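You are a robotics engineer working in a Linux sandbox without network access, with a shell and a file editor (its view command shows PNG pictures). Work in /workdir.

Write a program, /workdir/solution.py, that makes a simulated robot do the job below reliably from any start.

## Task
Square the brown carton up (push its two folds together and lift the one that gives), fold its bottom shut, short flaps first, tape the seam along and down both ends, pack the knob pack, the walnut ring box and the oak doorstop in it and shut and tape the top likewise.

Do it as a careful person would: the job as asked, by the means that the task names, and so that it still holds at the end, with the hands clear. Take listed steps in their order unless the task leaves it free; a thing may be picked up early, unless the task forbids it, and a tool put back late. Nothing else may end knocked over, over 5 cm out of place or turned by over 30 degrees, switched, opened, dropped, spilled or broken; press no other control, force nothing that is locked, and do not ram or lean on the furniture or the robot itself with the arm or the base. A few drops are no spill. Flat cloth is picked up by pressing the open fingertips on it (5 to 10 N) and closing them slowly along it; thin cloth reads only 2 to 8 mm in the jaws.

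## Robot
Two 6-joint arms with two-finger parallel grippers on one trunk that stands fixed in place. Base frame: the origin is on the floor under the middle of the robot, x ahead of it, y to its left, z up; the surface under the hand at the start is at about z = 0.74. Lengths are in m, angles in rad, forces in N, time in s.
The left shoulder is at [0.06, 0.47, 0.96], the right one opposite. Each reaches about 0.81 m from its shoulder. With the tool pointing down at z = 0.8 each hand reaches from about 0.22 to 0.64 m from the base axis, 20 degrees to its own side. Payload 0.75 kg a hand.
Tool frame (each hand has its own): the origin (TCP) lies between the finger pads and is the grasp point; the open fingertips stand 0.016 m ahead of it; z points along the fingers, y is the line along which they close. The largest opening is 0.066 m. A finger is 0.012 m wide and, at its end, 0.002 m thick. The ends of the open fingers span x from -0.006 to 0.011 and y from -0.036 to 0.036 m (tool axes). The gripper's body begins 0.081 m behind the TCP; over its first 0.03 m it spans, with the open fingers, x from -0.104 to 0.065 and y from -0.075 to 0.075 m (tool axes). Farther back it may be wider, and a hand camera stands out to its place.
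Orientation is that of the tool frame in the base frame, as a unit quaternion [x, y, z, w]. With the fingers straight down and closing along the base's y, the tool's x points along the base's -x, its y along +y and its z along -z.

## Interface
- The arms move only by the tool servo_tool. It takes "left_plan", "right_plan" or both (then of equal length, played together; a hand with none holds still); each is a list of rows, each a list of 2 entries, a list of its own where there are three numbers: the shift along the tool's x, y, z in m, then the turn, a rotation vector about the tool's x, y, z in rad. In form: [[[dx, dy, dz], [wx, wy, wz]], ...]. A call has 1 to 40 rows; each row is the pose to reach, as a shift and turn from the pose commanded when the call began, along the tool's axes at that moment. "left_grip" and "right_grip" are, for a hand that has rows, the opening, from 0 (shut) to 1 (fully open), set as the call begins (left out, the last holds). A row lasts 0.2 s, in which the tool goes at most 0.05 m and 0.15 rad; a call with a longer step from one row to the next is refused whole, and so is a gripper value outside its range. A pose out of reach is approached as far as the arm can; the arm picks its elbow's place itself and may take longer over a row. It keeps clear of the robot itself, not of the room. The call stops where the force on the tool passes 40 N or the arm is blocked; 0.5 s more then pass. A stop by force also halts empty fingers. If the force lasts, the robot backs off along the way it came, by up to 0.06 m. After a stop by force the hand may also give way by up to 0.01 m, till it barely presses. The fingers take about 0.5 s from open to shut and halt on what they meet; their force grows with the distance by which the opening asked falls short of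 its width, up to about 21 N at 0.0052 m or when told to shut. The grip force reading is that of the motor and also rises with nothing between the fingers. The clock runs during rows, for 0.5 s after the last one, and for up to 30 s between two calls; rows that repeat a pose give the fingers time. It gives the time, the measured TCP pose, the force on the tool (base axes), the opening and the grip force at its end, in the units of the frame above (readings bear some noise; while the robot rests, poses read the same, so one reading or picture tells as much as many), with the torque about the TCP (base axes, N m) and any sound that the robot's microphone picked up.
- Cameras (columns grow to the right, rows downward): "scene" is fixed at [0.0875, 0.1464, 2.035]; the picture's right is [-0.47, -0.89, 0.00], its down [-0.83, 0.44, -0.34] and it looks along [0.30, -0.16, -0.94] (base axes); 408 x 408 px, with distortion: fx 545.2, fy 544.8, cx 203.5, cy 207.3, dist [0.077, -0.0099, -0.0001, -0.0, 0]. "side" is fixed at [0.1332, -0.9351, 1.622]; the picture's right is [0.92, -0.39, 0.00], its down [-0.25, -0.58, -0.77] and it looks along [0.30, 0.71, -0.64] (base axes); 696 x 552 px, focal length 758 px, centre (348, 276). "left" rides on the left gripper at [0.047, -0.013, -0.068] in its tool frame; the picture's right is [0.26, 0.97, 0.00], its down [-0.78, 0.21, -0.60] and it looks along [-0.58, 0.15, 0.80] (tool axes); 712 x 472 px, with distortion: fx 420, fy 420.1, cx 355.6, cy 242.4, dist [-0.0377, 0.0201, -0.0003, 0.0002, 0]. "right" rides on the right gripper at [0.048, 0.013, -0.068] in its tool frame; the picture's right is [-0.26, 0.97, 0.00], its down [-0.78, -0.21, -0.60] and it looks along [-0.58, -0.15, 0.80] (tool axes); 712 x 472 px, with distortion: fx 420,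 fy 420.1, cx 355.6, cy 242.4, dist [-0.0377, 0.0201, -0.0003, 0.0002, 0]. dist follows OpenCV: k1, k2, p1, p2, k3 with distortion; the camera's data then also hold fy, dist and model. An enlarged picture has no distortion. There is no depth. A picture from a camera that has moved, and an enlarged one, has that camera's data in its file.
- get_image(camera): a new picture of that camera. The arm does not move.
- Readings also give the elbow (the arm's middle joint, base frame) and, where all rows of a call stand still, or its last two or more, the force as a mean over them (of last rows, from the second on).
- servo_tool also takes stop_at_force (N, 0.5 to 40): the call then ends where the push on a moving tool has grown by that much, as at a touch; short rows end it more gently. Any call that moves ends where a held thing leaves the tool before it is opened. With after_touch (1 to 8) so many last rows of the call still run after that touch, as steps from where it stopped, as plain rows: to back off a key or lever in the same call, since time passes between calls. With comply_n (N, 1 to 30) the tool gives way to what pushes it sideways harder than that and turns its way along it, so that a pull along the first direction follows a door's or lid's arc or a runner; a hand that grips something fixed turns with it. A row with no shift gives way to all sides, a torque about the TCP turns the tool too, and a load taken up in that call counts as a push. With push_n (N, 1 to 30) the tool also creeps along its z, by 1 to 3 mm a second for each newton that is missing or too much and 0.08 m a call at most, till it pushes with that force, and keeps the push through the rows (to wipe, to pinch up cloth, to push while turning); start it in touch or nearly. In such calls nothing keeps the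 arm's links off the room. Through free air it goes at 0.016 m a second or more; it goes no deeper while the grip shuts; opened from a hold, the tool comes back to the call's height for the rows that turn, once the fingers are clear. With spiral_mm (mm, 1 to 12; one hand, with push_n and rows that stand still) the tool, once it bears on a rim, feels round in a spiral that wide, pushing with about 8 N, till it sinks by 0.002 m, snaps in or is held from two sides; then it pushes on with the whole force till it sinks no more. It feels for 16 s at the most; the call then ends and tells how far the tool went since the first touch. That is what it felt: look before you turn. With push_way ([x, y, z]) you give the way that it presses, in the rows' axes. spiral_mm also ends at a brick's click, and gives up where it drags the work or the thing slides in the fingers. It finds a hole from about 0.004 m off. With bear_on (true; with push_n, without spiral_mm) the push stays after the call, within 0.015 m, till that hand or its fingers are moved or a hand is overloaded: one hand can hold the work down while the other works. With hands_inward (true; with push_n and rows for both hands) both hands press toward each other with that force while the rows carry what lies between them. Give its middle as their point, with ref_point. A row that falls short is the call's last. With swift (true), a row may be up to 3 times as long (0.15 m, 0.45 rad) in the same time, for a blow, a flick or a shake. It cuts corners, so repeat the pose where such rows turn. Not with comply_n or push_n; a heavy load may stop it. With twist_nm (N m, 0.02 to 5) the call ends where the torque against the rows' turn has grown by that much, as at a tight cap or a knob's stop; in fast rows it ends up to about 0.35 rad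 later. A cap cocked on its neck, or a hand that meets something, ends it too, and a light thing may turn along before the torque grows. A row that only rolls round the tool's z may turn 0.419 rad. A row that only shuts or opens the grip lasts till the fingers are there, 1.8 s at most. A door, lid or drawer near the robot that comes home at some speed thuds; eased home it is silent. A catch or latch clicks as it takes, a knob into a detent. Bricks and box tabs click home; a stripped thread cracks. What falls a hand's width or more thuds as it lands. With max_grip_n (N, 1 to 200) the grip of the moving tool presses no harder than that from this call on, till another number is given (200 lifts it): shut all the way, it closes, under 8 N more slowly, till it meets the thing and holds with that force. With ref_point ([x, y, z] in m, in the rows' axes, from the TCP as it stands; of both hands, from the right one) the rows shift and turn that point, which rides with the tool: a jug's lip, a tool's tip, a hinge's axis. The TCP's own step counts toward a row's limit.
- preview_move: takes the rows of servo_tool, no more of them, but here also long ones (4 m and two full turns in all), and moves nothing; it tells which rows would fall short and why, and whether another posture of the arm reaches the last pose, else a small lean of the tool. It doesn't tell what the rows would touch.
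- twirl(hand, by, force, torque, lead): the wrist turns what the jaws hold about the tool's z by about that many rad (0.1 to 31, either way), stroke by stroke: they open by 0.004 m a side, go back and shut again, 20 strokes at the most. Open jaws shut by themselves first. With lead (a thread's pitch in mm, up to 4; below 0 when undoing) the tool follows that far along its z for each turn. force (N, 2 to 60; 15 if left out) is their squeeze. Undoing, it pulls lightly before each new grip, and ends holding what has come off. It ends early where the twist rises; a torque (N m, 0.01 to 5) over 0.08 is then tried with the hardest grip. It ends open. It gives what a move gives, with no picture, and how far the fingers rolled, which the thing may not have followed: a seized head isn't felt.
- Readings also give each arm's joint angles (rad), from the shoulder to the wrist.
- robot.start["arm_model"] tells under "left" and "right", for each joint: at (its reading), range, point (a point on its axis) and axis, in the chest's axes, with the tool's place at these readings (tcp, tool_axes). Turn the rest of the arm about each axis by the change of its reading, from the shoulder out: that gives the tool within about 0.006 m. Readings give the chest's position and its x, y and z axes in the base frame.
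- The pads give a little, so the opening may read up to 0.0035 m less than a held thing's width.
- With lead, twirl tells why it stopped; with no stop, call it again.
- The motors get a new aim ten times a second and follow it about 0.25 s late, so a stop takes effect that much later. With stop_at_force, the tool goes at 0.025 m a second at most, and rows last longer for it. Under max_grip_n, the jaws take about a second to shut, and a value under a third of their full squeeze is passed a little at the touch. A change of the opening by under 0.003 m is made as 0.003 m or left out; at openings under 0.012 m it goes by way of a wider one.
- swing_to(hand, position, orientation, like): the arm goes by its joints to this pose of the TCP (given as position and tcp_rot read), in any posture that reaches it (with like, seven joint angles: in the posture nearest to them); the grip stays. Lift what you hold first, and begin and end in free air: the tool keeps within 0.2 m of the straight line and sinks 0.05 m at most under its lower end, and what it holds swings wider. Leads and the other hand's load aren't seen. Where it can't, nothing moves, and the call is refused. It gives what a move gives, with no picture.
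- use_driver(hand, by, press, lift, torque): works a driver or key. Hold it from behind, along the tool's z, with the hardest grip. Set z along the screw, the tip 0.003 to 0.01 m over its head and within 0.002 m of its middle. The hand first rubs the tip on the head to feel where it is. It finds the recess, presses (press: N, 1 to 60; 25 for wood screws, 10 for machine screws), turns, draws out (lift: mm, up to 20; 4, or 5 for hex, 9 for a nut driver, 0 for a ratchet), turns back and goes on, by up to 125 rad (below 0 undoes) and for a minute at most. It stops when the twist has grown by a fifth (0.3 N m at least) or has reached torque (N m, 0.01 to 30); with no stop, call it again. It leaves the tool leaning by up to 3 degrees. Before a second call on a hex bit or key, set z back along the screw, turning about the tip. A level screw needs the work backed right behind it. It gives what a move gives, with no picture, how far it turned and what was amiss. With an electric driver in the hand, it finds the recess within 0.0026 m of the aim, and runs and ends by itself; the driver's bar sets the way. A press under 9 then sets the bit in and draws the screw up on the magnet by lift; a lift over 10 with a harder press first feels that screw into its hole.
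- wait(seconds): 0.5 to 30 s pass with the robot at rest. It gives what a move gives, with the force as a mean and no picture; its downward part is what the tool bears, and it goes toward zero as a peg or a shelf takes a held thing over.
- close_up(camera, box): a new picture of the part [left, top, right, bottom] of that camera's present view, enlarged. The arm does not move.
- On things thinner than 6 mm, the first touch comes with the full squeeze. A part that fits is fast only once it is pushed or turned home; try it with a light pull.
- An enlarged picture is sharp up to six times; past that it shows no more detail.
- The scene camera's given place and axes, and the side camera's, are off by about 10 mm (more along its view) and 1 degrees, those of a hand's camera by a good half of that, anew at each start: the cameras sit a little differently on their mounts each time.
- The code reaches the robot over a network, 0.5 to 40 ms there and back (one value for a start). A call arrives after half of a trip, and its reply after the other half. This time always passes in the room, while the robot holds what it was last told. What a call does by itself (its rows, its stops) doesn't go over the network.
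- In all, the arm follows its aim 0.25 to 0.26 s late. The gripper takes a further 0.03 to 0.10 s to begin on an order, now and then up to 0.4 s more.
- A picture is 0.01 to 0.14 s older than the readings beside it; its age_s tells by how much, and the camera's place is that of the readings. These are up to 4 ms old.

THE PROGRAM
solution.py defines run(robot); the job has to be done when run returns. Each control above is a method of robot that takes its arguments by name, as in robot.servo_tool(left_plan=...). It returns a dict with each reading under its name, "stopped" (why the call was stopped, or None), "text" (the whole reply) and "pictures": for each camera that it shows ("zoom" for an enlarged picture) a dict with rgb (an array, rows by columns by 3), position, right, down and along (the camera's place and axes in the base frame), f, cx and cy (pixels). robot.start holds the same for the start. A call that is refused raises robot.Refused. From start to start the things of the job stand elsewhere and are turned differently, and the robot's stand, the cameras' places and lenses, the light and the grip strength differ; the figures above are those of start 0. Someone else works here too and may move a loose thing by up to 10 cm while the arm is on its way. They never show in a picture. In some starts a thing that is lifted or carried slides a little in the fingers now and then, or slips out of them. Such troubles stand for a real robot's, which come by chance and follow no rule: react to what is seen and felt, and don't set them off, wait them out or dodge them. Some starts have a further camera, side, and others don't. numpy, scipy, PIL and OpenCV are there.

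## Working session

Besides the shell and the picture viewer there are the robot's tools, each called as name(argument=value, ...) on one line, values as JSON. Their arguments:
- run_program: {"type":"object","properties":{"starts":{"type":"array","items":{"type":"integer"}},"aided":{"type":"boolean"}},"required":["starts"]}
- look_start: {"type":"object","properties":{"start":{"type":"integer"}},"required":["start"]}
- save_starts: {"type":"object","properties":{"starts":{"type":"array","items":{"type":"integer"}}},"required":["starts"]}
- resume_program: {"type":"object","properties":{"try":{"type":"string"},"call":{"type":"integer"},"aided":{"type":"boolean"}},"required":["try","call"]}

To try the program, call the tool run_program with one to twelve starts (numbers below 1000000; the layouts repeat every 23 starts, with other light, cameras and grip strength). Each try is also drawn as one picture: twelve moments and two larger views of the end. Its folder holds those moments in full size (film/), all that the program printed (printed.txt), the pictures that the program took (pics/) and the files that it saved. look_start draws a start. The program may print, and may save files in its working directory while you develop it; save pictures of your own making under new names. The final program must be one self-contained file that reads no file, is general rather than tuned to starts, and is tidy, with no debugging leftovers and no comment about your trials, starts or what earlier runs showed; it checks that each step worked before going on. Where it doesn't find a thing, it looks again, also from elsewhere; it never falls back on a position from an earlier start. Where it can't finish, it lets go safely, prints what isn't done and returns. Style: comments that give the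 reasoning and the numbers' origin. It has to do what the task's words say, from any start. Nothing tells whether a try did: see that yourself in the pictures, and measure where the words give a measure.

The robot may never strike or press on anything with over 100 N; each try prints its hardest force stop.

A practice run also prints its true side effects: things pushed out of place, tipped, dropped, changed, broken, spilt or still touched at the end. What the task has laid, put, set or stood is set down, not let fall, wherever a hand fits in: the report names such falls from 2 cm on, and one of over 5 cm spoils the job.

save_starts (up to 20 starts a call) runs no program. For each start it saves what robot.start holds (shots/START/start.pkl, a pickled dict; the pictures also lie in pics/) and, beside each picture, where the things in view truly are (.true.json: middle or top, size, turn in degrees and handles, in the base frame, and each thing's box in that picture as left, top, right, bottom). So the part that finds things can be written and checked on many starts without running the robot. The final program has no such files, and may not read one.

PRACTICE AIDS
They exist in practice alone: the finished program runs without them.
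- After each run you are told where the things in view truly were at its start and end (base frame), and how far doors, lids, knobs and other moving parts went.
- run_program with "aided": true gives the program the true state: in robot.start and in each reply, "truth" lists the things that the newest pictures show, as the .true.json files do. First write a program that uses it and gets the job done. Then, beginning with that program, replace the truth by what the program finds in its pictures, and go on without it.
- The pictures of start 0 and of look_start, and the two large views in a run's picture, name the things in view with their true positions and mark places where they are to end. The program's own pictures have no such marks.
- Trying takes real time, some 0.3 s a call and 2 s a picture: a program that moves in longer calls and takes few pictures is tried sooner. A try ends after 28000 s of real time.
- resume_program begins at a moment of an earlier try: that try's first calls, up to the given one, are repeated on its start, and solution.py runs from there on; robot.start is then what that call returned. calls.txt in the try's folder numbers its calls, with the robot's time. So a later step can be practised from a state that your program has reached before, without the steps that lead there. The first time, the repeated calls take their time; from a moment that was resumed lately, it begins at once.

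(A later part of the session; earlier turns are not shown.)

```bash
cd /workdir; cat src/f_items.py src/g_square.py
```

```text
# ------------------------------------------------------------------------------------ moving items

WORK = np.array([0.37, -0.03])      # where both hands reach all of the standing carton
# What the standing carton takes up as it is turned there, and the hands' bulky sides as they turn it over.
STANDING_ROOM = [place(on_table(*WORK), solid) for solid in (
    cylinder(0, 0, 125, (0, 160)), block((-50, 50), (150, 215), (0, 160)), block((-50, 50), (-215, -150), (0, 160)))]
PACK_TILT = 24      # lifts the hand's bulky side over the carton's standing flap

# A way to take an item: the arm, and the hand's pose in the item's frame.
Way = namedtuple("Way", "arm grip")


class Handler(Watcher):
    """Picks the items up and sets them aside."""

    def survey(self):
        """Finds everything, and which part of the table is there to set things on."""
        for thing in (self.carton, self.gun, *self.items):
            self.find(thing)
        self.park()
        view, points = self.overview(), Plan.points()
        pixels = view.project(points)
        # The floor beyond the table is far darker than any shadow, the stands behind it are whiter.
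        light, warm = sample(view.light, pixels, -9.0), sample(view.warm, pixels)
        bare = (light > -0.7) & (light < 0.25) & (np.abs(warm) < 0.2)
        bare |= sample(cv2.dilate(view.mask(self.others(None)), np.ones((7, 7))), pixels) > 0
        bare = cv2.morphologyEx(np.uint8(bare), cv2.MORPH_CLOSE, np.ones((5, 5)))
        # The things have been laid out well clear of the stands.
        self.left.far = self.right.far = far = max(self.left.far, np.vstack(self.others(None))[:, 0].max() + 0.025)
        self.table = (cv2.erode(bare, np.ones((3, 3))) > 0) & (points[..., 0] > 0.282) & (points[..., 0] < far - 0.009)
        for arm in self.arms:
            self.feel_table(arm)
        self.solve()

    def feel_table(self, arm):
        """Lowers the shut hand on a bare spot until it stays behind, which ties the heights of arm and camera to the table."""
        spots = Plan.points()[self.table & ~Plan.covered(self.others(None), 1.0, 0.035)]
        spots = (shift(*spot) @ DOWN for spot in spots[np.argsort(norm(spots - (*WORK, TABLE), axis=1))])
        spot = next(spot for spot in spots if norm(arm.wrist(spot)) < arm.REACH - 0.02)
        self.approach({arm: [shift(z=0.1) @ spot, spot]}, grip=0.0)
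        self.move({arm: shift(z=0.025) @ spot})
        self.learn([arm])
        self.move({arm: shift(z=0.008) @ spot}, step=0.006)
        while arm.pose[2, 3] - arm.goal[2, 3] < 0.006:
            if arm.goal[2, 3] < TABLE - 0.03:
                raise Failed("the table is not felt")
            self.rise([arm], -0.004)
        self.touches.append((arm, arm.joints, inv(arm.nominal(arm.joints)) @ arm.reading))
        self.debug("felt %.4f" % arm.pose[2, 3])
        self.rise([arm], 0.1)
        self.park(arm)

    @staticmethod
    def over(hand):
        """A pose short of a grip, from which the hand's camera sees what is to be gripped."""
        return shift(z=0.03) @ hand @ shift(0.02, 0, -0.05)

    def in_the_way_of(self, item, *more):
        """Heights over the table, each with the cells in which something reaches up to it."""
        solids = self.others(item) + list(more)
        return [(high, Plan.covered([s for s in solids if low < s[:, 2].max() - TABLE <= high], 1.0))
                for low, high in ((0.015, 0.042), (0.042, 0.065), (0.065, 0.18))]

    def can_work(self, arm, hand, item, blocked):
        """Whether the arm gets down to a grip on the table, with room for the opened fingers."""
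        if norm(arm.wrist(hand)) > arm.REACH - 0.005:
            return False
        solids = hand_at(hand, item.opening)
        if any(cells.any() and (Plan.covered(solids, height) & cells).any() for height, cells in blocked):
            return False
        posture = arm.posture_for([hand, self.over(hand)])
        return posture is not None and arm.stays_clear([posture], TABLE + 0.003)

    def ways(self, item, pose, blocked, leans):
        """The ways to take an item at a pose: those that serve for packing, and others for each of the leans.

        A hand that tilts along the item, or leans a little across it, reaches farther.
        """
        grips = [item.grip(turn, item.off_centre, PACK_TILT) for turn in range(0, 360, item.period)]
        for lean, tilt, turn in itertools.product(leans, (20, 0, 45, -20, -45), range(0, 360, min(item.period, 180))):
            along = 0.03 * cos(turn) if item.period == 360 else -0.8 * item.off_centre * tilt / 45
            grips.append(item.grip(turn, along, tilt, lean))
        return (Way(arm, grip) for grip, arm in itertools.product(grips, self.arms)
                if self.can_work(arm, pose @ grip, item, blocked))

    def free_spots(self, item, zones):
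        """Poses for the item on the table, outside the zones and clear of all else; the remotest first."""
        gun = place(self.gun.pose, np.vstack([*GUN_SHAPE, ROLLER]))
        taken = [Plan.covered(self.others(item), 1.0, 0.018), Plan.covered([gun], 1.0, 0.045), *zones]
        free, points, spots = np.uint8(self.table & ~np.any(taken, axis=0)), Plan.points(), []
        for yaw in range(0, 360, 30):
            corners = place(turn_z(yaw), item.shape()[0])[:, :2] / Plan.CELL + 17
            footprint = cv2.fillConvexPoly(np.zeros((35, 35), np.uint8), cv2.convexHull(np.int32(corners + 0.5)), 1)
            spots += [(x, y, yaw) for x, y, _ in points[::3, ::2][cv2.erode(free, footprint)[::3, ::2] > 0]]
        return [on_table(*spot) for spot in sorted(spots, key=lambda spot: -spot[0] - abs(spot[1]))]

    def plan_move(self, item, zones):
        """A way and a spot outside the first zone, and as many more as can be; if possible one to pack the item from.

        Where no arm reaches both the item and such a spot, it is a spot from which the other arm can go on.
        """
        def moves(start, spots, leans):
            ways = list(self.ways(item, start, now, leans))
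            return ((way, spot) for spot in spots for way in ways if self.can_work(way.arm, spot @ way.grip, item, now))

        now, later = self.in_the_way_of(item), self.in_the_way_of(item, STANDING_ROOM[0])
        midway = self.free_spots(item, [])
        midway.sort(key=lambda spot: norm(spot[:2, 3] - (0.3, -0.1 * np.sign(item.state[1]))))
        demands = [(zones[:count], leans) for count in range(len(zones), 0, -1) for leans in ((), (0,))]
        for outside, leans in demands or [([], ())]:
            goals = [spot for spot in self.free_spots(item, outside)[::2] if any(self.ways(item, spot, later, leans))]
            relays = (move for move in itertools.islice(moves(item.pose, midway, (0, 15, -15)), 0, 300, 30)
                      if any(moves(move[1], goals, (0,))))
            direct = itertools.chain(moves(item.pose, goals, (0,)), moves(item.pose, goals, (15, -15)))
            if move := next(direct, None) or next(relays, None):
                return move
        raise Failed(f"there is no room for the {item.name}")

    def seat(self, arm, grip, shape, field, views):
        """Sees how a thing sits in the fingers, where it may slide and swivel. Returns the grip as it now is."""
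        def solids(x):
            return [place(arm.pose @ motion(x[:3], x[3:]) @ inv(grip), solid) for solid in shape]

        found, support, _ = fit(views, field, solids, np.zeros(6), np.array([0.005, 0.001, 0.005, 0.02, 0.07, 0.02]))
        self.debug("seat", found, support)
        grip = grip @ inv(motion(found[:3], found[3:])) if support > 0.55 else grip
        arm.load = [place(inv(grip), solid) for solid in shape]
        return grip

    def check_hold(self, arm, item, grip):
        if abs(arm.width - item.width + 0.002) > 0.005:
            raise Failed(f"the {item.name} is not in the hand")
        return self.seat(arm, grip, item.shape(), item.field, [self.hand_view(arm)])

    def pick(self, item, choose):
        """Takes the item up as choose() has it, which returns a way and a place; returns arm, grip and that place."""
        def plan():
            chosen[:] = way, _ = choose()
            hand = item.pose @ way.grip
            return {way.arm: [self.over(hand), hand]}

        chosen = []
        self.close_in(item, plan, by_hand=True, grip=item.opening / FULL_OPEN)
        (arm, grip), target = chosen
        hand = item.pose @ grip
        self.settle({arm: shift(z=0.028) @ hand}, step=0.015)
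        self.settle({arm: hand}, step=0.01, within=0.0025)
        self.grip([arm], 0)
        item.seen = False
        self.move({arm: [shift(z=0.025) @ hand, self.over(hand)]}, step=0.015)
        return arm, self.check_hold(arm, item, grip), target

    def set_down(self, arm, item, grip, spot):
        self.approach({arm: [self.over(spot @ grip), spot @ grip]}, hold=2)
        self.learn([arm])
        seat = self.check_hold(arm, item, grip)
        # What has swivelled in the fingers is levelled by the table.
        hand = shift(*(spot @ seat)[:3, 3] - (spot @ grip)[:3, 3]) @ spot @ grip
        self.settle({arm: shift(z=0.025) @ hand}, within=0.003)
        self.settle({arm: hand}, step=0.008, within=0.003)
        self.grip([arm], item.opening)
        arm.load = []
        item.state, item.seen = np.r_[spot[:2, 3], yaw_of(spot)], True
        self.move({arm: [shift(z=0.025) @ hand, self.over(hand)]})
        self.park(arm)

    def set_aside(self, item, zones):
        self.find(item)
        arm, grip, spot = self.pick(item, lambda: self.plan_move(item, zones))
        self.set_down(arm, item, grip, spot)

    def rearrange(self, misplaced, zones):
        """Sets items aside until none is misplaced. Where one cannot be moved, its neighbour makes room for the hand."""
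        stuck = []
        for _ in range(10):
            for item in self.items:
                self.find(item)
            if not any(map(misplaced, self.items)):
                return
            # From left to right, as the room on the left is scarce and only the left arm reaches it.
            item = min(filter(misplaced, self.items), key=lambda item: (stuck.count(item), -item.state[1]))
            neighbours = sorted(self.items, key=lambda other: norm(other.state[:2] - item.state[:2]))[1:]
            if item in stuck and neighbours:
                self.succeeds(self.set_aside, neighbours[0], [Plan.covered(item.solids(), margin=0.11), *zones])
            if not self.succeeds(self.set_aside, item, zones):
                stuck.append(item)
        raise Failed("the items cannot be put where they are needed")

    def make_room(self, needed, *later):
        """Clears the items from under the solids of the next step, and if possible from those of later ones."""
        crowded = Plan.covered(needed, margin=0.008)
        self.rearrange(lambda item: (Plan.covered(item.solids()) & crowded).any(),
                       [Plan.covered(solids, margin=0.016) for solids in (needed, *later, STANDING_ROOM)])


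# ------------------------------------------------------------------------------------ squaring up

TUBE_X = 0.45       # nearer in, the wrists meet the robot's stand when they take the lying carton


class Squarer(Handler):
    """Turns the flat carton into a tube that stands bottom up."""

    def find_flat(self):
        """The outline is the same after half a turn, but the dark slots between the flaps lie off the middle."""
        self.find(self.carton)
        view = self.close_view(self.carton, self.carton.state)
        light = np.where(view.mask(view.hidden), 1.0, view.light)
        xs, ys = np.meshgrid(np.linspace(-0.038, -0.02, 19), np.r_[-0.105:-0.06:0.005, 0.06:0.105:0.005])
        slots = [view.project(place(self.carton.pose @ turn_z(turn), np.dstack([xs, ys, 0 * xs + 0.008])))
                 for turn in (0, 180)]
        dark = [np.minimum(sample(light, pixels).min(1), 0).mean() for pixels in slots]
        self.carton.state[2] = wrap(self.carton.state[2] + 180 * np.argmin(dark))

    def fold_hands(self, flat, angle=0.0, gap=0.0, lift=0.0, left_lean=18):
        """The shut fingertips on the two folds, with the right one swung up by an angle about its wall's crease.

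        A tip that rests on the table has its leading corner 3 mm up at a lean of 18 degrees, and 6 mm at 36.
        So the left one meets only the lower layer and the right one the upper, and the squeeze parts them.
        """
        frame, wall = flat @ turn_z(90), 0.127
        left = shift(0, HALF_FLAT + gap, 0.0099 * sin(left_lean) + lift) @ self.left.leaning(left_lean, -90)
        right = (shift(0, wall - HALF_FLAT - wall * cos(angle) - gap, 0.0099 * sin(36) + wall * sin(angle) + lift)
                 @ self.right.leaning(36, -90))
        return {self.left: frame @ left @ shift(x=0.0014), self.right: frame @ right @ shift(x=0.0014)}

    def squaring_room(self, flat):
        """The solids that the carton and the hands take up on the table from squaring to standing."""
        poses = [*self.fold_hands(flat, gap=0.025).values(), *self.fold_hands(flat).values(),
                 self.fold_hands(flat, gap=0.03, left_lean=45)[self.left]]
        tube = on_table(TUBE_X, flat[1, 3] + HALF_FLAT - HALF_LENGTH, -90)
        return ([solid for pose in poses for solid in hand_at(pose, 0)] + [place(flat, solid) for solid in FLAT_SHAPE]
                + [np.vstack([place(tube, lying_shape(90)[0]), place(on_table(*WORK, -90), standing_shape(WALL, 0)[0])])])

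    def squaring_place(self):
        """As far to the right as the left arm and the tape gun allow, which leaves the most room for the items."""
        gun = Plan.covered(self.gun.solids(), 1.0, 0.012)
        for y in np.arange(-0.21, 0, 0.01):
            if not (Plan.covered(self.squaring_room(on_table(0.385, y, -90)), 0.064) & gun).any():
                break
        return on_table(0.385, y, -90)

    def drag_path(self, target):
        """Up to a quarter turn toward the target. Large turns are made midway between the stand, leaflet and gun."""
        x, y, yaw = self.carton.state
        turn = np.clip(wrap(yaw_of(target) - yaw), -90, 90)
        stops = [self.carton.pose, on_table(*target[:2, 3], yaw + turn)]
        if abs(turn) > 30:
            y = max(target[1, 3], np.vstack(self.gun.solids())[:, 1].max() + 0.21)
            stops[1:1] = on_table(0.41, y, yaw), on_table(0.41, y, yaw + turn)
        return stops[:1] + interpolate({0: stops[0]}, {0: stops[1:]}, 0.02, 0.1)[0]

    def drag(self):
        """Slides the flat carton under two fingertips until its folds face the hands."""
        def tips(path, height):
            across = inv(path[len(path) // 2]) @ shift(*path[len(path) // 2][:3, 3])
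            return {arm: [shift(*place(pose @ across, (0, arm.side * 0.08, height))) @ arm.leaning(30, -90)
                          for pose in path] for arm in self.arms}

        def plan():
            self.find_flat()
            path = self.drag_path(target)
            self.make_room([place(pose, solid) for pose in path for solid in FLAT_SHAPE], self.squaring_room(target))
            return {arm: tips(path, 0.08)[arm][:1] + poses for arm, poses in tips(path, 0.012).items()}

        for _ in range(5):
            self.find_flat()
            target = self.squaring_place()
            if np.all(np.less(distance(self.carton.pose, target), (0.012, 0.08))):
                return self.make_room(self.squaring_room(self.carton.pose))
            self.close_in(self.carton, plan, grip=0.0)
            paths, press = tips(self.drag_path(target), 0.012), {arm: (0, 0, -10) for arm in self.arms}
            self.settle({arm: shift(z=0.015) @ path[0] for arm, path in paths.items()}, within=0.004)
            self.move({arm: path[0] for arm, path in paths.items()}, step=0.006, push=press)
            self.settle(paths, within=0.004, axes=LEVEL, step=0.015, push=press)
            self.rise(self.arms, 0.07, step=0.015)
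            self.carton.state[:] = *self.drag_path(target)[-1][:2, 3], yaw_of(self.drag_path(target)[-1])
            self.park()
        raise Failed("the flat carton does not slide into place")

    def square(self):
        """Pushes the two folds together and lifts the right one, on past square, as the creases spring back."""
        left, right, flat = self.left, self.right, self.carton
        self.close_in(flat, lambda: {arm: [self.fold_hands(flat.pose, gap=0.025, lift=0.08)[arm], pose]
                                     for arm, pose in self.fold_hands(flat.pose).items()}, grip=0.0)
        self.settle(self.fold_hands(flat.pose, gap=0.02, lift=0.015), step=0.015)
        if not self.glance(flat):
            raise Failed("the flat carton is not between the hands")
        frame = (flat.pose @ turn_z(90))[:3, :3]

        def fold(angles, squeeze, lift, **pose):
            """The squeeze acts from fold to fold, the lift along the right fold's arc."""
            chord = np.array([0, 0.195 + 0.127 * cos(angles[-1]), -0.127 * sin(angles[-1])])
            force = squeeze * chord / norm(chord) + lift * np.array([0, sin(angles[-1]), cos(angles[-1])])
            poses = [self.fold_hands(flat.pose, angle, **pose) for angle in angles]
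            self.move({arm: [hands[arm] for hands in poses] for arm in self.arms}, step=0.008,
                      push={right: frame @ force, left: frame @ (0, -force[1], -1.5)})
            self.debug(angles[-1])

        # The tips come down close to the folds, as they would dig in if they slid far over the table.
        self.settle(self.fold_hands(flat.pose, gap=0.007, lift=0.012), axes=LEVEL, step=0.005)
        self.settle(self.fold_hands(flat.pose, gap=0.007, lift=0.004), step=0.004)
        self.move(self.fold_hands(flat.pose, gap=0.007, lift=-0.002), step=0.003)
        fold([0], 10, -1)
        fold([0], 18, 3)
        fold([5, 10, 15], 18, 7)
        fold([25, 35, 45], 9, 6)
        if abs(norm(left.pose[:3, 3] - right.pose[:3, 3]) - 0.298) > 0.01:
            raise Failed("the fold did not give")
        fold([55], 6, 4, left_lean=45)
        fold([65, 75, 85, 95, 105], 3, 4, left_lean=45)
        self.move({left: [self.fold_hands(flat.pose, gap=0.03, left_lean=45)[left],
                          self.fold_hands(flat.pose, gap=0.12, lift=0.1, left_lean=45)[left]]})
        for angles, down in (([115, 125, 135, 145], 6), ([130, 115, 100, 85, 70], 0)):
            self.move({right: [self.fold_hands(flat.pose, angle)[right] for angle in angles]}, step=0.008, hold=5,
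                      push={right: (0, 0, -down)})
            self.debug(angles[-1])
        self.move({right: shift(0, -0.03, 0.06) @ right.goal})
        self.carton = Thing("carton", lying_shape, 180, (*place(flat.pose, (0.0985 - HALF_FLAT, 0, 0))[:2], flat.state[2], 85), [8])
        self.carton.seen = True
        self.park()
        self.find(self.carton)
        if self.carton.state[3] < 72:
            raise Failed("the carton has sprung back")
```

```bash
cd /workdir; cat src/h_flip.py src/i_flaps.py
```

```text
# ---------------------------------------------------------------------------- standing and turning

# The long flaps' creases over the table: bottom up the carton stands on its top flaps, upright on its shut bottom.
RIM_BOTTOM_UP, RIM_UPRIGHT = FLAP + WALL, WALL + 0.004


class Turner(Squarer):
    """Stands the tube up, turns it on the table and turns it over."""

    def expect(self, pose, rim, short=0.0, long=0.0):
        """Takes it that the carton now stands at a pose, with its upper flaps at these angles."""
        self.rim, self.flaps = rim, (short, short, long, long)
        self.carton = Thing("carton", partial(standing_shape, rim), 180, (*pose[:2, 3], yaw_of(pose), 0, *self.flaps),
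                            [3] + [5] * 4)
        self.carton.seen = True

    def find_standing(self):
        self.park()
        self.carton.state[4:] = self.flaps
        self.find(self.carton)

    def tube(self):
        """The middle of the lying tube, with x toward its top."""
        return self.carton.facing(-90) @ shift(HALF_WIDTH * cos(self.carton.state[3]), 0, 0.068) @ turn_z(90)

    def push_out(self):
        """Pushes the tube away by the edge of its upper flap, with two fingers, which also lines it up."""
        def hand(x, up=0.0, yaw=0.0):
            return shift(*place(self.tube(), (x - 0.121, 0, 0.051 + up))) @ turn_z(yaw) @ DOWN

        self.find(self.carton)
        if self.tube()[0, 3] > TUBE_X - 0.008 and abs(yaw_of(self.tube())) < 12:
            return
        self.close_in(self.carton, lambda: {self.right: [hand(-0.025, 0.09), hand(-0.02)]}, grip=1.0)
        self.settle({self.right: hand(-0.02, yaw=yaw_of(self.tube()))}, within=0.004)
        end = shift(max(TUBE_X - self.tube()[0, 3], 0.015)) @ hand(0)
        self.settle({self.right: [hand(0, yaw=yaw_of(self.tube())), end]}, within=0.004, step=0.012)
        self.move({self.right: [shift(-0.02) @ end, shift(-0.03, 0, 0.08) @ end]})
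        self.carton.state[0] += end[0, 3] - hand(0)[0, 3]
        self.park()
        self.find(self.carton)
        if self.tube()[0, 3] < TUBE_X - 0.012:
            raise Failed("the tube lies too near the robot's stand")

    def flap_pinches(self, tube, back=0.0, splay=0.0):
        """The hands on the two short bottom flaps, which they may bend out a little to stay within reach.

        They slope by 28 degrees: less would meet the robot's stand at first, more would be out of reach in the end.
        """
        return {arm: tube @ shift(-WALL / 2, arm.side * 0.096) @ turn_z(-arm.side * splay)
                @ shift(-0.024 - back, 0, -0.0035) @ turn_y(-62) @ DOWN for arm in self.arms}

    def stand_up(self):
        """Takes the lying tube by its short bottom flaps and stands it on its top flaps."""
        def carried(angle, lift=0.025):
            """The tube on its way, with its lowest edge `lift` over the table."""
            pose = blend(self.tube(), on_table(*WORK), angle / 90)
            pose[2, 3] = TABLE + 0.114 * sin(angle) + 0.068 * cos(angle) + lift
            return pose @ turn_y(angle)

        def plan():
            self.push_out()
            poses = [self.flap_pinches(shift(z=z) @ self.tube(), 0.06) for z in (0.11, 0.03)]
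            return together(poses + [self.flap_pinches(carried(a), splay=a / 6) for a in (0, 30, 60, 90)])

        self.close_in(self.carton, plan, grip=0.6)
        self.settle(self.flap_pinches(shift(z=0.025) @ self.tube(), 0.055), within=0.003)
        self.settle(self.flap_pinches(self.tube()), step=0.015, within=0.004)
        self.grip(self.arms, 0)
        if not all(0.0005 < arm.width < 0.008 for arm in self.arms):
            raise Failed("the flaps are not between the fingers")
        self.debug("pinched")
        self.move(together([self.flap_pinches(carried(a), splay=a / 6) for a in range(0, 91, 5)]))
        self.debug("carried")
        self.learn(self.arms)
        self.move(together([self.flap_pinches(carried(90, -0.002), splay=splay) for splay in (15, 0)]), step=0.006)
        self.grip(self.arms, 0.033)
        self.move({arm: shift(0, arm.side * 0.005, 0.06) @ arm.goal @ turn_y(-28) for arm in self.arms})
        self.expect(on_table(*WORK, -90), RIM_BOTTOM_UP)
        self.find_standing()

    def in_place(self, yaw, slack=1.0):
        apart, askew = distance(self.carton.facing(yaw), on_table(*WORK, yaw))
        return apart < 0.008 * slack and askew < 0.07 * slack

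    def turn_path(self, yaw):
        start, end = self.carton.facing((self.carton.state[2] + 135) % 180 - 135), on_table(*WORK, yaw)
        return [start] + interpolate({0: start}, {0: [end]}, 0.015, 0.08)[0]

    def turn_by_flap(self, yaw, slack=1.0):
        """Pinches the long flap on the right hand's side and slides the carton to the work place and to a yaw."""
        def pinches(up=0.0):
            lean = self.carton.state[7 if cos(yaw_of(self.turn_path(yaw)[0]) - self.carton.state[2]) > 0 else 6]
            return [pose @ shift(0, 0.03 * sin(lean) - HALF_WIDTH, self.rim + 0.028 + up) @ DOWN
                    for pose in self.turn_path(yaw)]

        arm = self.right
        for _ in range(4):
            self.find_standing()
            if self.in_place(yaw, slack):
                return
            self.make_room([place(pose, self.carton.shape(0)[0]) for pose in self.turn_path(yaw)])
            self.close_in(self.carton, lambda: {arm: pinches(0.075)[:1] + pinches()}, grip=0.6)
            self.settle({arm: pinches(0.05)[0]}, within=0.003)
            self.settle({arm: pinches()[0]}, step=0.015, within=0.003)
            self.grip([arm], 0)
            self.settle({arm: pinches()}, step=0.015, turn=0.08, within=0.003)
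            self.grip([arm], 0.033)
            self.rise([arm], 0.075)
            self.carton.state[:3] = *WORK, yaw
            slack = max(slack, 1.5)
        raise Failed("the carton does not turn")

    def turn_by_walls(self, yaw):
        """Slides the carton between the open left hand and the shut right one: three points that fix its yaw.

        The right hand keeps coming from the right, since its wrist would go straight if it turned along.
        """
        def hands(pose, gap=0.0, up=0.0):
            tips = {arm: pose @ shift(0, arm.side * (0.075 + gap), self.rim - 0.032 + up) for arm in self.arms}
            tips[self.right] = shift(*tips[self.right][:3, 3]) @ turn_z(10)
            return {arm: tips[arm] @ arm.leaning(40, 90) for arm in self.arms}

        for slack in (1.0, 1.5, 1.5, 2.0):
            self.find_standing()
            if self.in_place(yaw, slack):
                return
            self.make_room([place(pose, self.carton.shape(0)[0]) for pose in self.turn_path(yaw)])
            self.close_in(self.carton, lambda: together([hands(self.turn_path(yaw)[0], 0.05, 0.11)]
                                                        + [hands(pose) for pose in self.turn_path(yaw)]),
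                          grip={self.left: 1.0, self.right: 0.0})
            path = self.turn_path(yaw)
            self.settle(hands(path[0], 0.016), within=0.003)
            self.move(hands(path[0], -0.009), step=0.008)
            self.move(together([hands(pose, -0.009) for pose in path]), step=0.01)
            self.move(together([hands(path[-1], 0.02), hands(path[-1], 0.05, 0.11)]))
            self.carton.state[:3] = *WORK, yaw
        raise Failed("the carton does not turn")

    def turn_over(self):
        """Clamps the carton between the ends of both hands' pads, near its centre of mass, and rolls the wrists."""
        def hands(height, angle=0.0, gap=0.0):
            middle = self.carton.facing(0) @ shift(z=height) @ turn_y(90 - angle)
            return {arm: middle @ shift(0, arm.side * (0.069 + gap)) @ arm.leaning(90, -90) @ shift(x=-0.0035)
                    for arm in self.arms}

        def rolled(angle):
            return hands(0.014 + 0.099 * sin(angle) + max(0.088 * cos(angle), -0.074 * cos(angle)), angle, -0.015)

        def plan():
            self.turn_by_walls(0)
            self.make_room(STANDING_ROOM)
            return together([hands(0.21, gap=0.045), hands(0.088)] + [rolled(a) for a in range(0, 181, 30)])

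        self.close_in(self.carton, plan, grip=0.35)
        self.settle(hands(0.12, gap=0.022), within=0.004)
        self.settle(hands(0.090, gap=0.012))
        self.move(hands(0.090, gap=-0.015), step=0.006)
        self.debug("clamped")
        self.move(together([rolled(angle) for angle in range(0, 181, 5)]), step=0.015, turn=0.1)
        self.debug("rolled")
        self.move(hands(0.076, 180, -0.015), step=0.005)
        self.move(together([hands(0.085, 180, 0.03), hands(0.24, 180, 0.1)]), step=0.015)
        self.expect(self.carton.facing(0), RIM_UPRIGHT)
        self.find_standing()


# ------------------------------------------------------------------------------------------- flaps

TAPE_YAW = -35      # with the seam at this slant, the right arm gets the tape gun round both ends


def on_flap(angle, radius, gap):
    """A point outside a flap that is folded by an angle: how far inward of its crease, and how far above."""
    return radius * sin(angle) - gap * cos(angle), radius * cos(angle) + gap * sin(angle)


class Folder(Turner):
    """Folds the upper flaps. The fingertips follow the flaps' arcs, as they do not slide on card."""

    def fold_along(self, angles, hands, force):
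        """Folds in small stages with the force that the creases take, so that the light carton is not pushed aside."""
        for before, angle in itertools.pairwise(angles):
            ahead = {arm: (hands(angle + 1)[arm] - pose)[:3, 3] for arm, pose in hands(angle).items()}
            self.settle(together([hands(a) for a in np.linspace(before, angle, 4)]), within=0.004, step=0.008,
                        push={arm: force * way / norm(way) for arm, way in ahead.items()})
            self.debug(angle)
            if self.lag(self.arms) > 0.008:
                raise Failed("the flaps jam")

    def fold_short_flaps(self):
        """Creases both short flaps far inward and holds them there, so that they stay about level by themselves.

        A flap springs back by a little less than half, and the long flaps pass over the short ones from 82 degrees on.
        """
        def tips(inward, up, lean=25):
            return {arm: self.carton.facing(-90) @ turn_z(90) @ shift(0, arm.side * (HALF_LENGTH - inward), self.rim + up)
                    @ arm.leaning(lean, 0) @ shift(x=-0.0035) for arm in self.arms}

        def hands(angle):
            inward, up = on_flap(angle, 0.042, 0.004)
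            return tips(inward, up - BOARD, np.interp(angle, (100, 140), (25, 10)))

        def plan():
            self.turn_by_flap(-90, slack=2.0)
            return together([tips(-0.05, 0.10), tips(-0.02, 0.04), hands(90), hands(155)])

        self.close_in(self.carton, plan, grip=0.0)
        self.settle(tips(-0.02, 0.039), within=0.003)
        self.fold_along((0, 15, 35, 60, 85, 110, 135), hands, 3.5)
        self.move(together([hands(145), hands(155)]), step=0.008, push={arm: arm.force for arm in self.arms})
        self.debug(155)
        self.robot.wait(seconds=20)
        self.move(together([tips(0.03, -0.03, 15), tips(0.036, 0.05), tips(0, 0.10)]), step=0.012)
        self.expect(self.carton.pose, self.rim, short=85)
        self.find_standing()
        self.debug("creased")

    def on_long_flap(self, arm, inward, up, lean=None):
        """A hand with its fingertips on its long flap; the shut right one faces the gap of the open left one.

        The right arm comes square to the seam, so it has to lean less, and the other way up, to stay within its wrist's range.
        """
        attitude = arm.leaning(lean or 45, 90) if arm is self.left else arm.leaning(28, -90)
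        return (self.carton.facing(TAPE_YAW) @ shift(-0.01, arm.side * (HALF_WIDTH - inward), self.rim + up)
                @ attitude @ shift(x=-0.0035))

    def fold_long_flaps(self):
        """Folds both long flaps; then the left hand reaches over the seam and holds both, which frees the right."""
        left, right, hand = self.left, self.right, self.on_long_flap

        def hands(angle):
            return {arm: hand(arm, *on_flap(angle, 0.046, 0.005)) for arm in self.arms}

        def plan():
            (self.turn_by_walls if self.flaps[2] else self.turn_by_flap)(TAPE_YAW)
            return together([{arm: hand(arm, -0.06, 0.10) for arm in self.arms}, hands(0), hands(90)])

        self.close_in(self.carton, plan, grip={left: 1.0, right: 0.0})
        self.settle({arm: hand(arm, -0.027, 0.046) for arm in self.arms}, within=0.003)
        self.fold_along((0, 12, 28, 45), hands, 5.5)
        self.flaps = self.flaps[:2] + (50, 50)
        self.fold_along((45, 62, 78), hands, 5.5)
        self.move(hands(90), step=0.008, push={arm: (0, 0, -7) for arm in self.arms})
        self.carton.state[4:] = 90
        self.glance(self.carton)
        self.debug("shut")
        self.settle({left: [hand(left, 0.05, 0.021, 55), hand(left, 0.082, 0.021, 58)]}, 0.006, LEVEL, step=0.008)
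        self.move({left: hand(left, 0.082, 0.006, 58)}, step=0.008, push={left: (0, 0, -12)})
        left.busy = True
        self.move({right: hand(right, 0.0, 0.10)})
        self.park(right)
        self.debug("held")
        if abs(left.pose[2, 3] - TABLE - self.rim - 0.006) > 0.007 or not self.glance(self.carton):
            raise Failed("the long flaps do not lie flat")
```

```bash
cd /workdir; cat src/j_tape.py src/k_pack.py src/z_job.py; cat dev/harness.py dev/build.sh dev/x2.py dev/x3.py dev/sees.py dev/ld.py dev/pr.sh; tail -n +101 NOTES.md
```

```text
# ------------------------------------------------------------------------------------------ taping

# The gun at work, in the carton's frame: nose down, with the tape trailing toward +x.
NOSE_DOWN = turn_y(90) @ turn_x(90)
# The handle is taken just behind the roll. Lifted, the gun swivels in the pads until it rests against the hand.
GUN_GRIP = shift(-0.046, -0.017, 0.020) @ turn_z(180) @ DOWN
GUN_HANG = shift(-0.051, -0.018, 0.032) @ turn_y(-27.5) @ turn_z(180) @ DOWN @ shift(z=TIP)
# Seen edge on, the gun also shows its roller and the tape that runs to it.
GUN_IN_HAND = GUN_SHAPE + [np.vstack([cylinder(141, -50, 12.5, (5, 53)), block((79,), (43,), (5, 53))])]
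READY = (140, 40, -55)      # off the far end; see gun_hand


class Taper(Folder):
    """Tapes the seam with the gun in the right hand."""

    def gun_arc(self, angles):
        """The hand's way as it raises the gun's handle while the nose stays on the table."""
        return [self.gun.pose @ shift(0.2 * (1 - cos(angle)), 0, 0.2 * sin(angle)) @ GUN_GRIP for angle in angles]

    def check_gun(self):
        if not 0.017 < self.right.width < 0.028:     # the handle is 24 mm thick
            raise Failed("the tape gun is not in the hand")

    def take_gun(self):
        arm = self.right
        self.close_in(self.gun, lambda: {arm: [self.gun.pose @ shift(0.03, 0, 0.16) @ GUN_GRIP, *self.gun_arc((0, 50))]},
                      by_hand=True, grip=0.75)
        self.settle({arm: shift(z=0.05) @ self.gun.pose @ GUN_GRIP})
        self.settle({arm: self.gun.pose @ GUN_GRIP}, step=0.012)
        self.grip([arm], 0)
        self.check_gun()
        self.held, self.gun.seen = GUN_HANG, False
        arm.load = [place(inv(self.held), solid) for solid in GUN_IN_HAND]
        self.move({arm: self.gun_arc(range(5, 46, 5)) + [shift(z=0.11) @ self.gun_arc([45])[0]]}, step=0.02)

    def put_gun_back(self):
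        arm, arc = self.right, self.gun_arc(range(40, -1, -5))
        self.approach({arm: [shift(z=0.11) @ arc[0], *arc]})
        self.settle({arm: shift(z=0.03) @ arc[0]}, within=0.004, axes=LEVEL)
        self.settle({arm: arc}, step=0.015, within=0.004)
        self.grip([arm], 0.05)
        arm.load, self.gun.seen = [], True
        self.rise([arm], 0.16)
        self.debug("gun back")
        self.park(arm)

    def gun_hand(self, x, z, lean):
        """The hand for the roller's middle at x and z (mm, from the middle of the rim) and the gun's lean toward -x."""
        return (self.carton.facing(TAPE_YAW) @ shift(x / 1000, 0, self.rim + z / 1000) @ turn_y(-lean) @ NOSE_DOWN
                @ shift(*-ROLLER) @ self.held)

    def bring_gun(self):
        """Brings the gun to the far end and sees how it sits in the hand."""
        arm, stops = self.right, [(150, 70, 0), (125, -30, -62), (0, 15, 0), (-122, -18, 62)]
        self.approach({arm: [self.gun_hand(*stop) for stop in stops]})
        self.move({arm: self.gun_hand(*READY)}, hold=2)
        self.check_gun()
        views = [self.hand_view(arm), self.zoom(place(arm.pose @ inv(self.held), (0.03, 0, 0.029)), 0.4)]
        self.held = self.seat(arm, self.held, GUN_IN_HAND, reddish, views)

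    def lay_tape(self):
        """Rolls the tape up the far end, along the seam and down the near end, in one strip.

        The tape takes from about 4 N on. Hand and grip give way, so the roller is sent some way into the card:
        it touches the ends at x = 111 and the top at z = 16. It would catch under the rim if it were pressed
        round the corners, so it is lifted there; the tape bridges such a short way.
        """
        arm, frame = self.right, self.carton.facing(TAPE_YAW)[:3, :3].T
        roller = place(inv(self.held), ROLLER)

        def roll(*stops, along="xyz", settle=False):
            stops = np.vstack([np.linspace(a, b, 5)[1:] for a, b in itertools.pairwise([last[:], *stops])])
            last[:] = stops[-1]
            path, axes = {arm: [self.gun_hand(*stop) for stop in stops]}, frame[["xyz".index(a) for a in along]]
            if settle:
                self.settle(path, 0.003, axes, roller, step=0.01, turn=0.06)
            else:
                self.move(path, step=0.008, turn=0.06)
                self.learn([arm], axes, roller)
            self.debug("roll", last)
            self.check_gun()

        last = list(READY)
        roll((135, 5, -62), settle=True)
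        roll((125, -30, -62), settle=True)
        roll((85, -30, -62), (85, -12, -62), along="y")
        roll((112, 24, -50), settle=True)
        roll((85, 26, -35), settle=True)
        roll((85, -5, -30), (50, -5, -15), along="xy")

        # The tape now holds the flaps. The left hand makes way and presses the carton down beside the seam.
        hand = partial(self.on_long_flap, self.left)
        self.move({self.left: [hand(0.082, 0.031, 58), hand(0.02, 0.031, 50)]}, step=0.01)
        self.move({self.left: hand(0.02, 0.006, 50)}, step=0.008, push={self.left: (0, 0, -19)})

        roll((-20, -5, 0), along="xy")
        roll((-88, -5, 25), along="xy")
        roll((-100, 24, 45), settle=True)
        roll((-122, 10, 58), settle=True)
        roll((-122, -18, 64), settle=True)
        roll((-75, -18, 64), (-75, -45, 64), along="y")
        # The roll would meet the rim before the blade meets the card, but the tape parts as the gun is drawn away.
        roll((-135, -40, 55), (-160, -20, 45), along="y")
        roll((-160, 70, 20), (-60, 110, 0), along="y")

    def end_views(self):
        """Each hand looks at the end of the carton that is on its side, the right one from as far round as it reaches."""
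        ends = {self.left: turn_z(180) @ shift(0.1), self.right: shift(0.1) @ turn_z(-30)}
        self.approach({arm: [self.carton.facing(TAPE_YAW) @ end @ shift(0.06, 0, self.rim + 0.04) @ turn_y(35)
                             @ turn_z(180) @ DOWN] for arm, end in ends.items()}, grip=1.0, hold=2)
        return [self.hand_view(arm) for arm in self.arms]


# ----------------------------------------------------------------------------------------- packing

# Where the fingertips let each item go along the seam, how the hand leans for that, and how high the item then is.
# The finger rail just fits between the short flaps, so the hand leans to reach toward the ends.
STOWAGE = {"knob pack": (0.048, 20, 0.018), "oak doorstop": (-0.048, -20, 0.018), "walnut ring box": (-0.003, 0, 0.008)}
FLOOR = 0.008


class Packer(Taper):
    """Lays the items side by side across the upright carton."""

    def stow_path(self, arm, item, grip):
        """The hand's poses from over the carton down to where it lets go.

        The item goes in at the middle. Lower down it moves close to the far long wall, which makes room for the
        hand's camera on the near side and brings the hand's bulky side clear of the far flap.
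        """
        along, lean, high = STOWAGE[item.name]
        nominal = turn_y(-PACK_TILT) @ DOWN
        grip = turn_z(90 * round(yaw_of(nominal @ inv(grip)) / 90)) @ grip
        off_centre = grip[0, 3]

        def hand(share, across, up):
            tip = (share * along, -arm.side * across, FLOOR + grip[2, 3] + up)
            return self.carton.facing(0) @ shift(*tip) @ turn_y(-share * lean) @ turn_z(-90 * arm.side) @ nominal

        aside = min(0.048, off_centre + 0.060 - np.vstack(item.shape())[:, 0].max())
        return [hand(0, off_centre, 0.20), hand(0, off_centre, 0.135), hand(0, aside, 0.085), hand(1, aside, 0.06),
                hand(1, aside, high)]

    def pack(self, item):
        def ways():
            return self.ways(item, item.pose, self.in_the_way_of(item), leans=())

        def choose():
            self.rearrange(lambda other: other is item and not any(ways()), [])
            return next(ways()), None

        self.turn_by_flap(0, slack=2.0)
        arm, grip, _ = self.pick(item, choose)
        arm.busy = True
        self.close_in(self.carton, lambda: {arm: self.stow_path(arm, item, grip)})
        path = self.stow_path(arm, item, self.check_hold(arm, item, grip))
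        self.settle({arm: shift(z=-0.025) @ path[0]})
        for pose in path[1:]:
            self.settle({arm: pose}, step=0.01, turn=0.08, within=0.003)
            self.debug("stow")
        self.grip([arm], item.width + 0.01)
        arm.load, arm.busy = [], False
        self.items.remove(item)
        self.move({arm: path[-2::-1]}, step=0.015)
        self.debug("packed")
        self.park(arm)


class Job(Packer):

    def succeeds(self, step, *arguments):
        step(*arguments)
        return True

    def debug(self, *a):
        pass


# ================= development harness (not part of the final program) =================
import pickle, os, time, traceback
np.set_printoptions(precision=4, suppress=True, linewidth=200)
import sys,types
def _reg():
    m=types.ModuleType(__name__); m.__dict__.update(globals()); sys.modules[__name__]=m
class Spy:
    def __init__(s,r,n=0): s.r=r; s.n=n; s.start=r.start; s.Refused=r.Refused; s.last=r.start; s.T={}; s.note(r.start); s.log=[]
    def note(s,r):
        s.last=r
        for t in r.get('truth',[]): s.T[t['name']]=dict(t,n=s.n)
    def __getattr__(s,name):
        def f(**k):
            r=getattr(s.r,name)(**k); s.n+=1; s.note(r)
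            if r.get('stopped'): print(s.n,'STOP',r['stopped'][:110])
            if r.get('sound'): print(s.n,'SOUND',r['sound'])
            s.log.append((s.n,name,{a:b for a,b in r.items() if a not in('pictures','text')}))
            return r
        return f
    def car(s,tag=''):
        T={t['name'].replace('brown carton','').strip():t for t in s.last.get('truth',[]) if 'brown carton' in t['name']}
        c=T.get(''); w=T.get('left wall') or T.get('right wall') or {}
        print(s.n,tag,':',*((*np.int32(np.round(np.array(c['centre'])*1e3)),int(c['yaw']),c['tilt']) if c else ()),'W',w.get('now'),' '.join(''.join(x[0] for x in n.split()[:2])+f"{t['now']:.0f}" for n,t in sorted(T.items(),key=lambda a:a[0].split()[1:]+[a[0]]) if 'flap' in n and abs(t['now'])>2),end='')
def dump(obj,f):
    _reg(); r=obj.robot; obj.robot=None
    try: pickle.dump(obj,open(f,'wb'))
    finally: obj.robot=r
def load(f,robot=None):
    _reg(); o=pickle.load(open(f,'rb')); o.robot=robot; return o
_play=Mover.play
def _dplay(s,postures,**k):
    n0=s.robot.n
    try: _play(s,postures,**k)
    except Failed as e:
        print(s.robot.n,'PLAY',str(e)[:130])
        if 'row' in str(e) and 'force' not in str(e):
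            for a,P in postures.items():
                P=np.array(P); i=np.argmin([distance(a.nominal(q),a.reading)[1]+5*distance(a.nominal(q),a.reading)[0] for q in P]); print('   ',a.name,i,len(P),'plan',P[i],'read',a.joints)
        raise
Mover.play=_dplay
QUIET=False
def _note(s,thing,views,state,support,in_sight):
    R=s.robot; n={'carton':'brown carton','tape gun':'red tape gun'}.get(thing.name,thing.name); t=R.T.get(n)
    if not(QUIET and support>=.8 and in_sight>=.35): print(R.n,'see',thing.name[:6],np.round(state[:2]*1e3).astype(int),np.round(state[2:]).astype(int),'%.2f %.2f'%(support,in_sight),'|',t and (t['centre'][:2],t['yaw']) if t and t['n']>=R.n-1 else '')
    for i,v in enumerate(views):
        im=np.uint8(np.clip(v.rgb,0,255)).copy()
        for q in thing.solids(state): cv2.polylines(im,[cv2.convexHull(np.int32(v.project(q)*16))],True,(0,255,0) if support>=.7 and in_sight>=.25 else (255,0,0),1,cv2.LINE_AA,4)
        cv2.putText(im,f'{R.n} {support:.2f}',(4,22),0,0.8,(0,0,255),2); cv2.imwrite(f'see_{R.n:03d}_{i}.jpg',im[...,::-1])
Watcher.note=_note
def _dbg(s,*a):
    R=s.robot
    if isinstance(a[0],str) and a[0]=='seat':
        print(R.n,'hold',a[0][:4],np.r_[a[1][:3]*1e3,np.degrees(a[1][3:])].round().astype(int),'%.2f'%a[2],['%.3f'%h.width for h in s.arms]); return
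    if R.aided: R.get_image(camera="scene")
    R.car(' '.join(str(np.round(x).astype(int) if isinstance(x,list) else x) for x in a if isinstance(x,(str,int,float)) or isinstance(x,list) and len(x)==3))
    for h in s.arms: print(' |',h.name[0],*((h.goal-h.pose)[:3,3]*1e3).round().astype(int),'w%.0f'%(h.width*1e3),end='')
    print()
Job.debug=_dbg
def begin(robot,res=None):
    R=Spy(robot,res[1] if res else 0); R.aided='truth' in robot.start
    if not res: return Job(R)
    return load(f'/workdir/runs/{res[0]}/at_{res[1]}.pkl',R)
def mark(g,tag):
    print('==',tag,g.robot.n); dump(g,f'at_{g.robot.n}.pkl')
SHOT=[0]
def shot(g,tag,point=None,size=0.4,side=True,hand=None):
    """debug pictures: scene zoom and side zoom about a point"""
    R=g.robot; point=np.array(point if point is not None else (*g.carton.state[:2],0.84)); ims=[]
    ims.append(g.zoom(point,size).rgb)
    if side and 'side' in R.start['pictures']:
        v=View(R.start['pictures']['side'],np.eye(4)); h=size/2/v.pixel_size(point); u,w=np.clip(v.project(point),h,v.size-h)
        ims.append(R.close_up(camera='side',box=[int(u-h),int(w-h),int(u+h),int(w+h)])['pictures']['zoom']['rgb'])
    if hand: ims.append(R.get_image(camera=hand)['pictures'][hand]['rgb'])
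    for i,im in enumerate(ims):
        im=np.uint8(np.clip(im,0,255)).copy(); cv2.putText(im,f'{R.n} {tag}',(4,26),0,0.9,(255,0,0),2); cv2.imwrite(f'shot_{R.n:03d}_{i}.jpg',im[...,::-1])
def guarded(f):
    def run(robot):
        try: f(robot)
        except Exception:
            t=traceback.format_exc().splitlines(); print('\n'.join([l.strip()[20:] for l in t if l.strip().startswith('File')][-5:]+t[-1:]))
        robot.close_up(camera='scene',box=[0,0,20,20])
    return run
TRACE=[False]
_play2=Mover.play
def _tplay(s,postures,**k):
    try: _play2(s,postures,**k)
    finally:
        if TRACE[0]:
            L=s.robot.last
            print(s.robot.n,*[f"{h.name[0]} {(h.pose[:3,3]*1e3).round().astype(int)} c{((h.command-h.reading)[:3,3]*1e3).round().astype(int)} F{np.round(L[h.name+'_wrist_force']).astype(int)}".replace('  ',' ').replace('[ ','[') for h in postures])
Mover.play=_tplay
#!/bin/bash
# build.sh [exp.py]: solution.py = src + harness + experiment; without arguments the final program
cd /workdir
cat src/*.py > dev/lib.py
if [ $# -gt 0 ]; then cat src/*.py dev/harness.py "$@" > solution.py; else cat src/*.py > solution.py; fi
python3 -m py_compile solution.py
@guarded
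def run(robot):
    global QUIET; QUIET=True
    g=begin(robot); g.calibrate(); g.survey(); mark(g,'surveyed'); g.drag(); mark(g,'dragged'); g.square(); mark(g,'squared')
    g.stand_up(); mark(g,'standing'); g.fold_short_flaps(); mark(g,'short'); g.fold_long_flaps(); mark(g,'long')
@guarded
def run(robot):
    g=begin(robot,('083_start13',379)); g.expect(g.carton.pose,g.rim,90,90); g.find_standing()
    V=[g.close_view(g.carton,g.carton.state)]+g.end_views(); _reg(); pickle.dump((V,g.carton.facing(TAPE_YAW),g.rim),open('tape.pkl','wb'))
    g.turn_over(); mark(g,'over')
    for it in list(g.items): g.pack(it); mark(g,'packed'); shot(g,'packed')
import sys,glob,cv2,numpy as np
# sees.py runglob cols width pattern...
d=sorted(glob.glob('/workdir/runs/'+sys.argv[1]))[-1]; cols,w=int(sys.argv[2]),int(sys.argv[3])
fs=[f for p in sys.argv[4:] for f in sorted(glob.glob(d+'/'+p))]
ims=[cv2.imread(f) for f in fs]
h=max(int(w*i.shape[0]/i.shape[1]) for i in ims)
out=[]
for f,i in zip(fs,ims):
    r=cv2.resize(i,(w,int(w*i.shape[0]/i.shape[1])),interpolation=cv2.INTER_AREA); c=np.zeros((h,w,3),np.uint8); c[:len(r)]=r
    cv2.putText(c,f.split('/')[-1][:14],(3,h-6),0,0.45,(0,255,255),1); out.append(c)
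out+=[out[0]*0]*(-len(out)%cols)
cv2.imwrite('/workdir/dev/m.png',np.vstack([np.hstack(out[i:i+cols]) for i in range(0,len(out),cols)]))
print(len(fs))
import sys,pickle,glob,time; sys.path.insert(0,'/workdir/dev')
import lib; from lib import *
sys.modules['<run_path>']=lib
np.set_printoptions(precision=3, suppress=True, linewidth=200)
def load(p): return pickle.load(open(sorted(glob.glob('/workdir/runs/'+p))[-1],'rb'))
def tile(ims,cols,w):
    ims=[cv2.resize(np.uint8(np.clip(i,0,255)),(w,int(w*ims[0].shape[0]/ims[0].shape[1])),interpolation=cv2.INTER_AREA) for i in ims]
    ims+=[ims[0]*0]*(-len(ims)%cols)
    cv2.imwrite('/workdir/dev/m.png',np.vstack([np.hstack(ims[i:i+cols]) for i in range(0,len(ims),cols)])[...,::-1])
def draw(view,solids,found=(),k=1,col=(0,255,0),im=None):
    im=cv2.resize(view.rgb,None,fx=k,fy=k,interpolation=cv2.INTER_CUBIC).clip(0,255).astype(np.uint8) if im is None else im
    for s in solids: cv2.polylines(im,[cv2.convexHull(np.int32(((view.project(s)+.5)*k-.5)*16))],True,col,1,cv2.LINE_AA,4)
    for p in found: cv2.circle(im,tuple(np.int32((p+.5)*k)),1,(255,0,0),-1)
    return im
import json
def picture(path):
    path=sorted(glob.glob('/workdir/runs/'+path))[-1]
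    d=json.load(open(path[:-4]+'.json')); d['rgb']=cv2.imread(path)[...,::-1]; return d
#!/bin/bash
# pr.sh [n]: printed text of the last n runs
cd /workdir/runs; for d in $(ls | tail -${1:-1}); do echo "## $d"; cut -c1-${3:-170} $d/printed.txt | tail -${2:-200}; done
```

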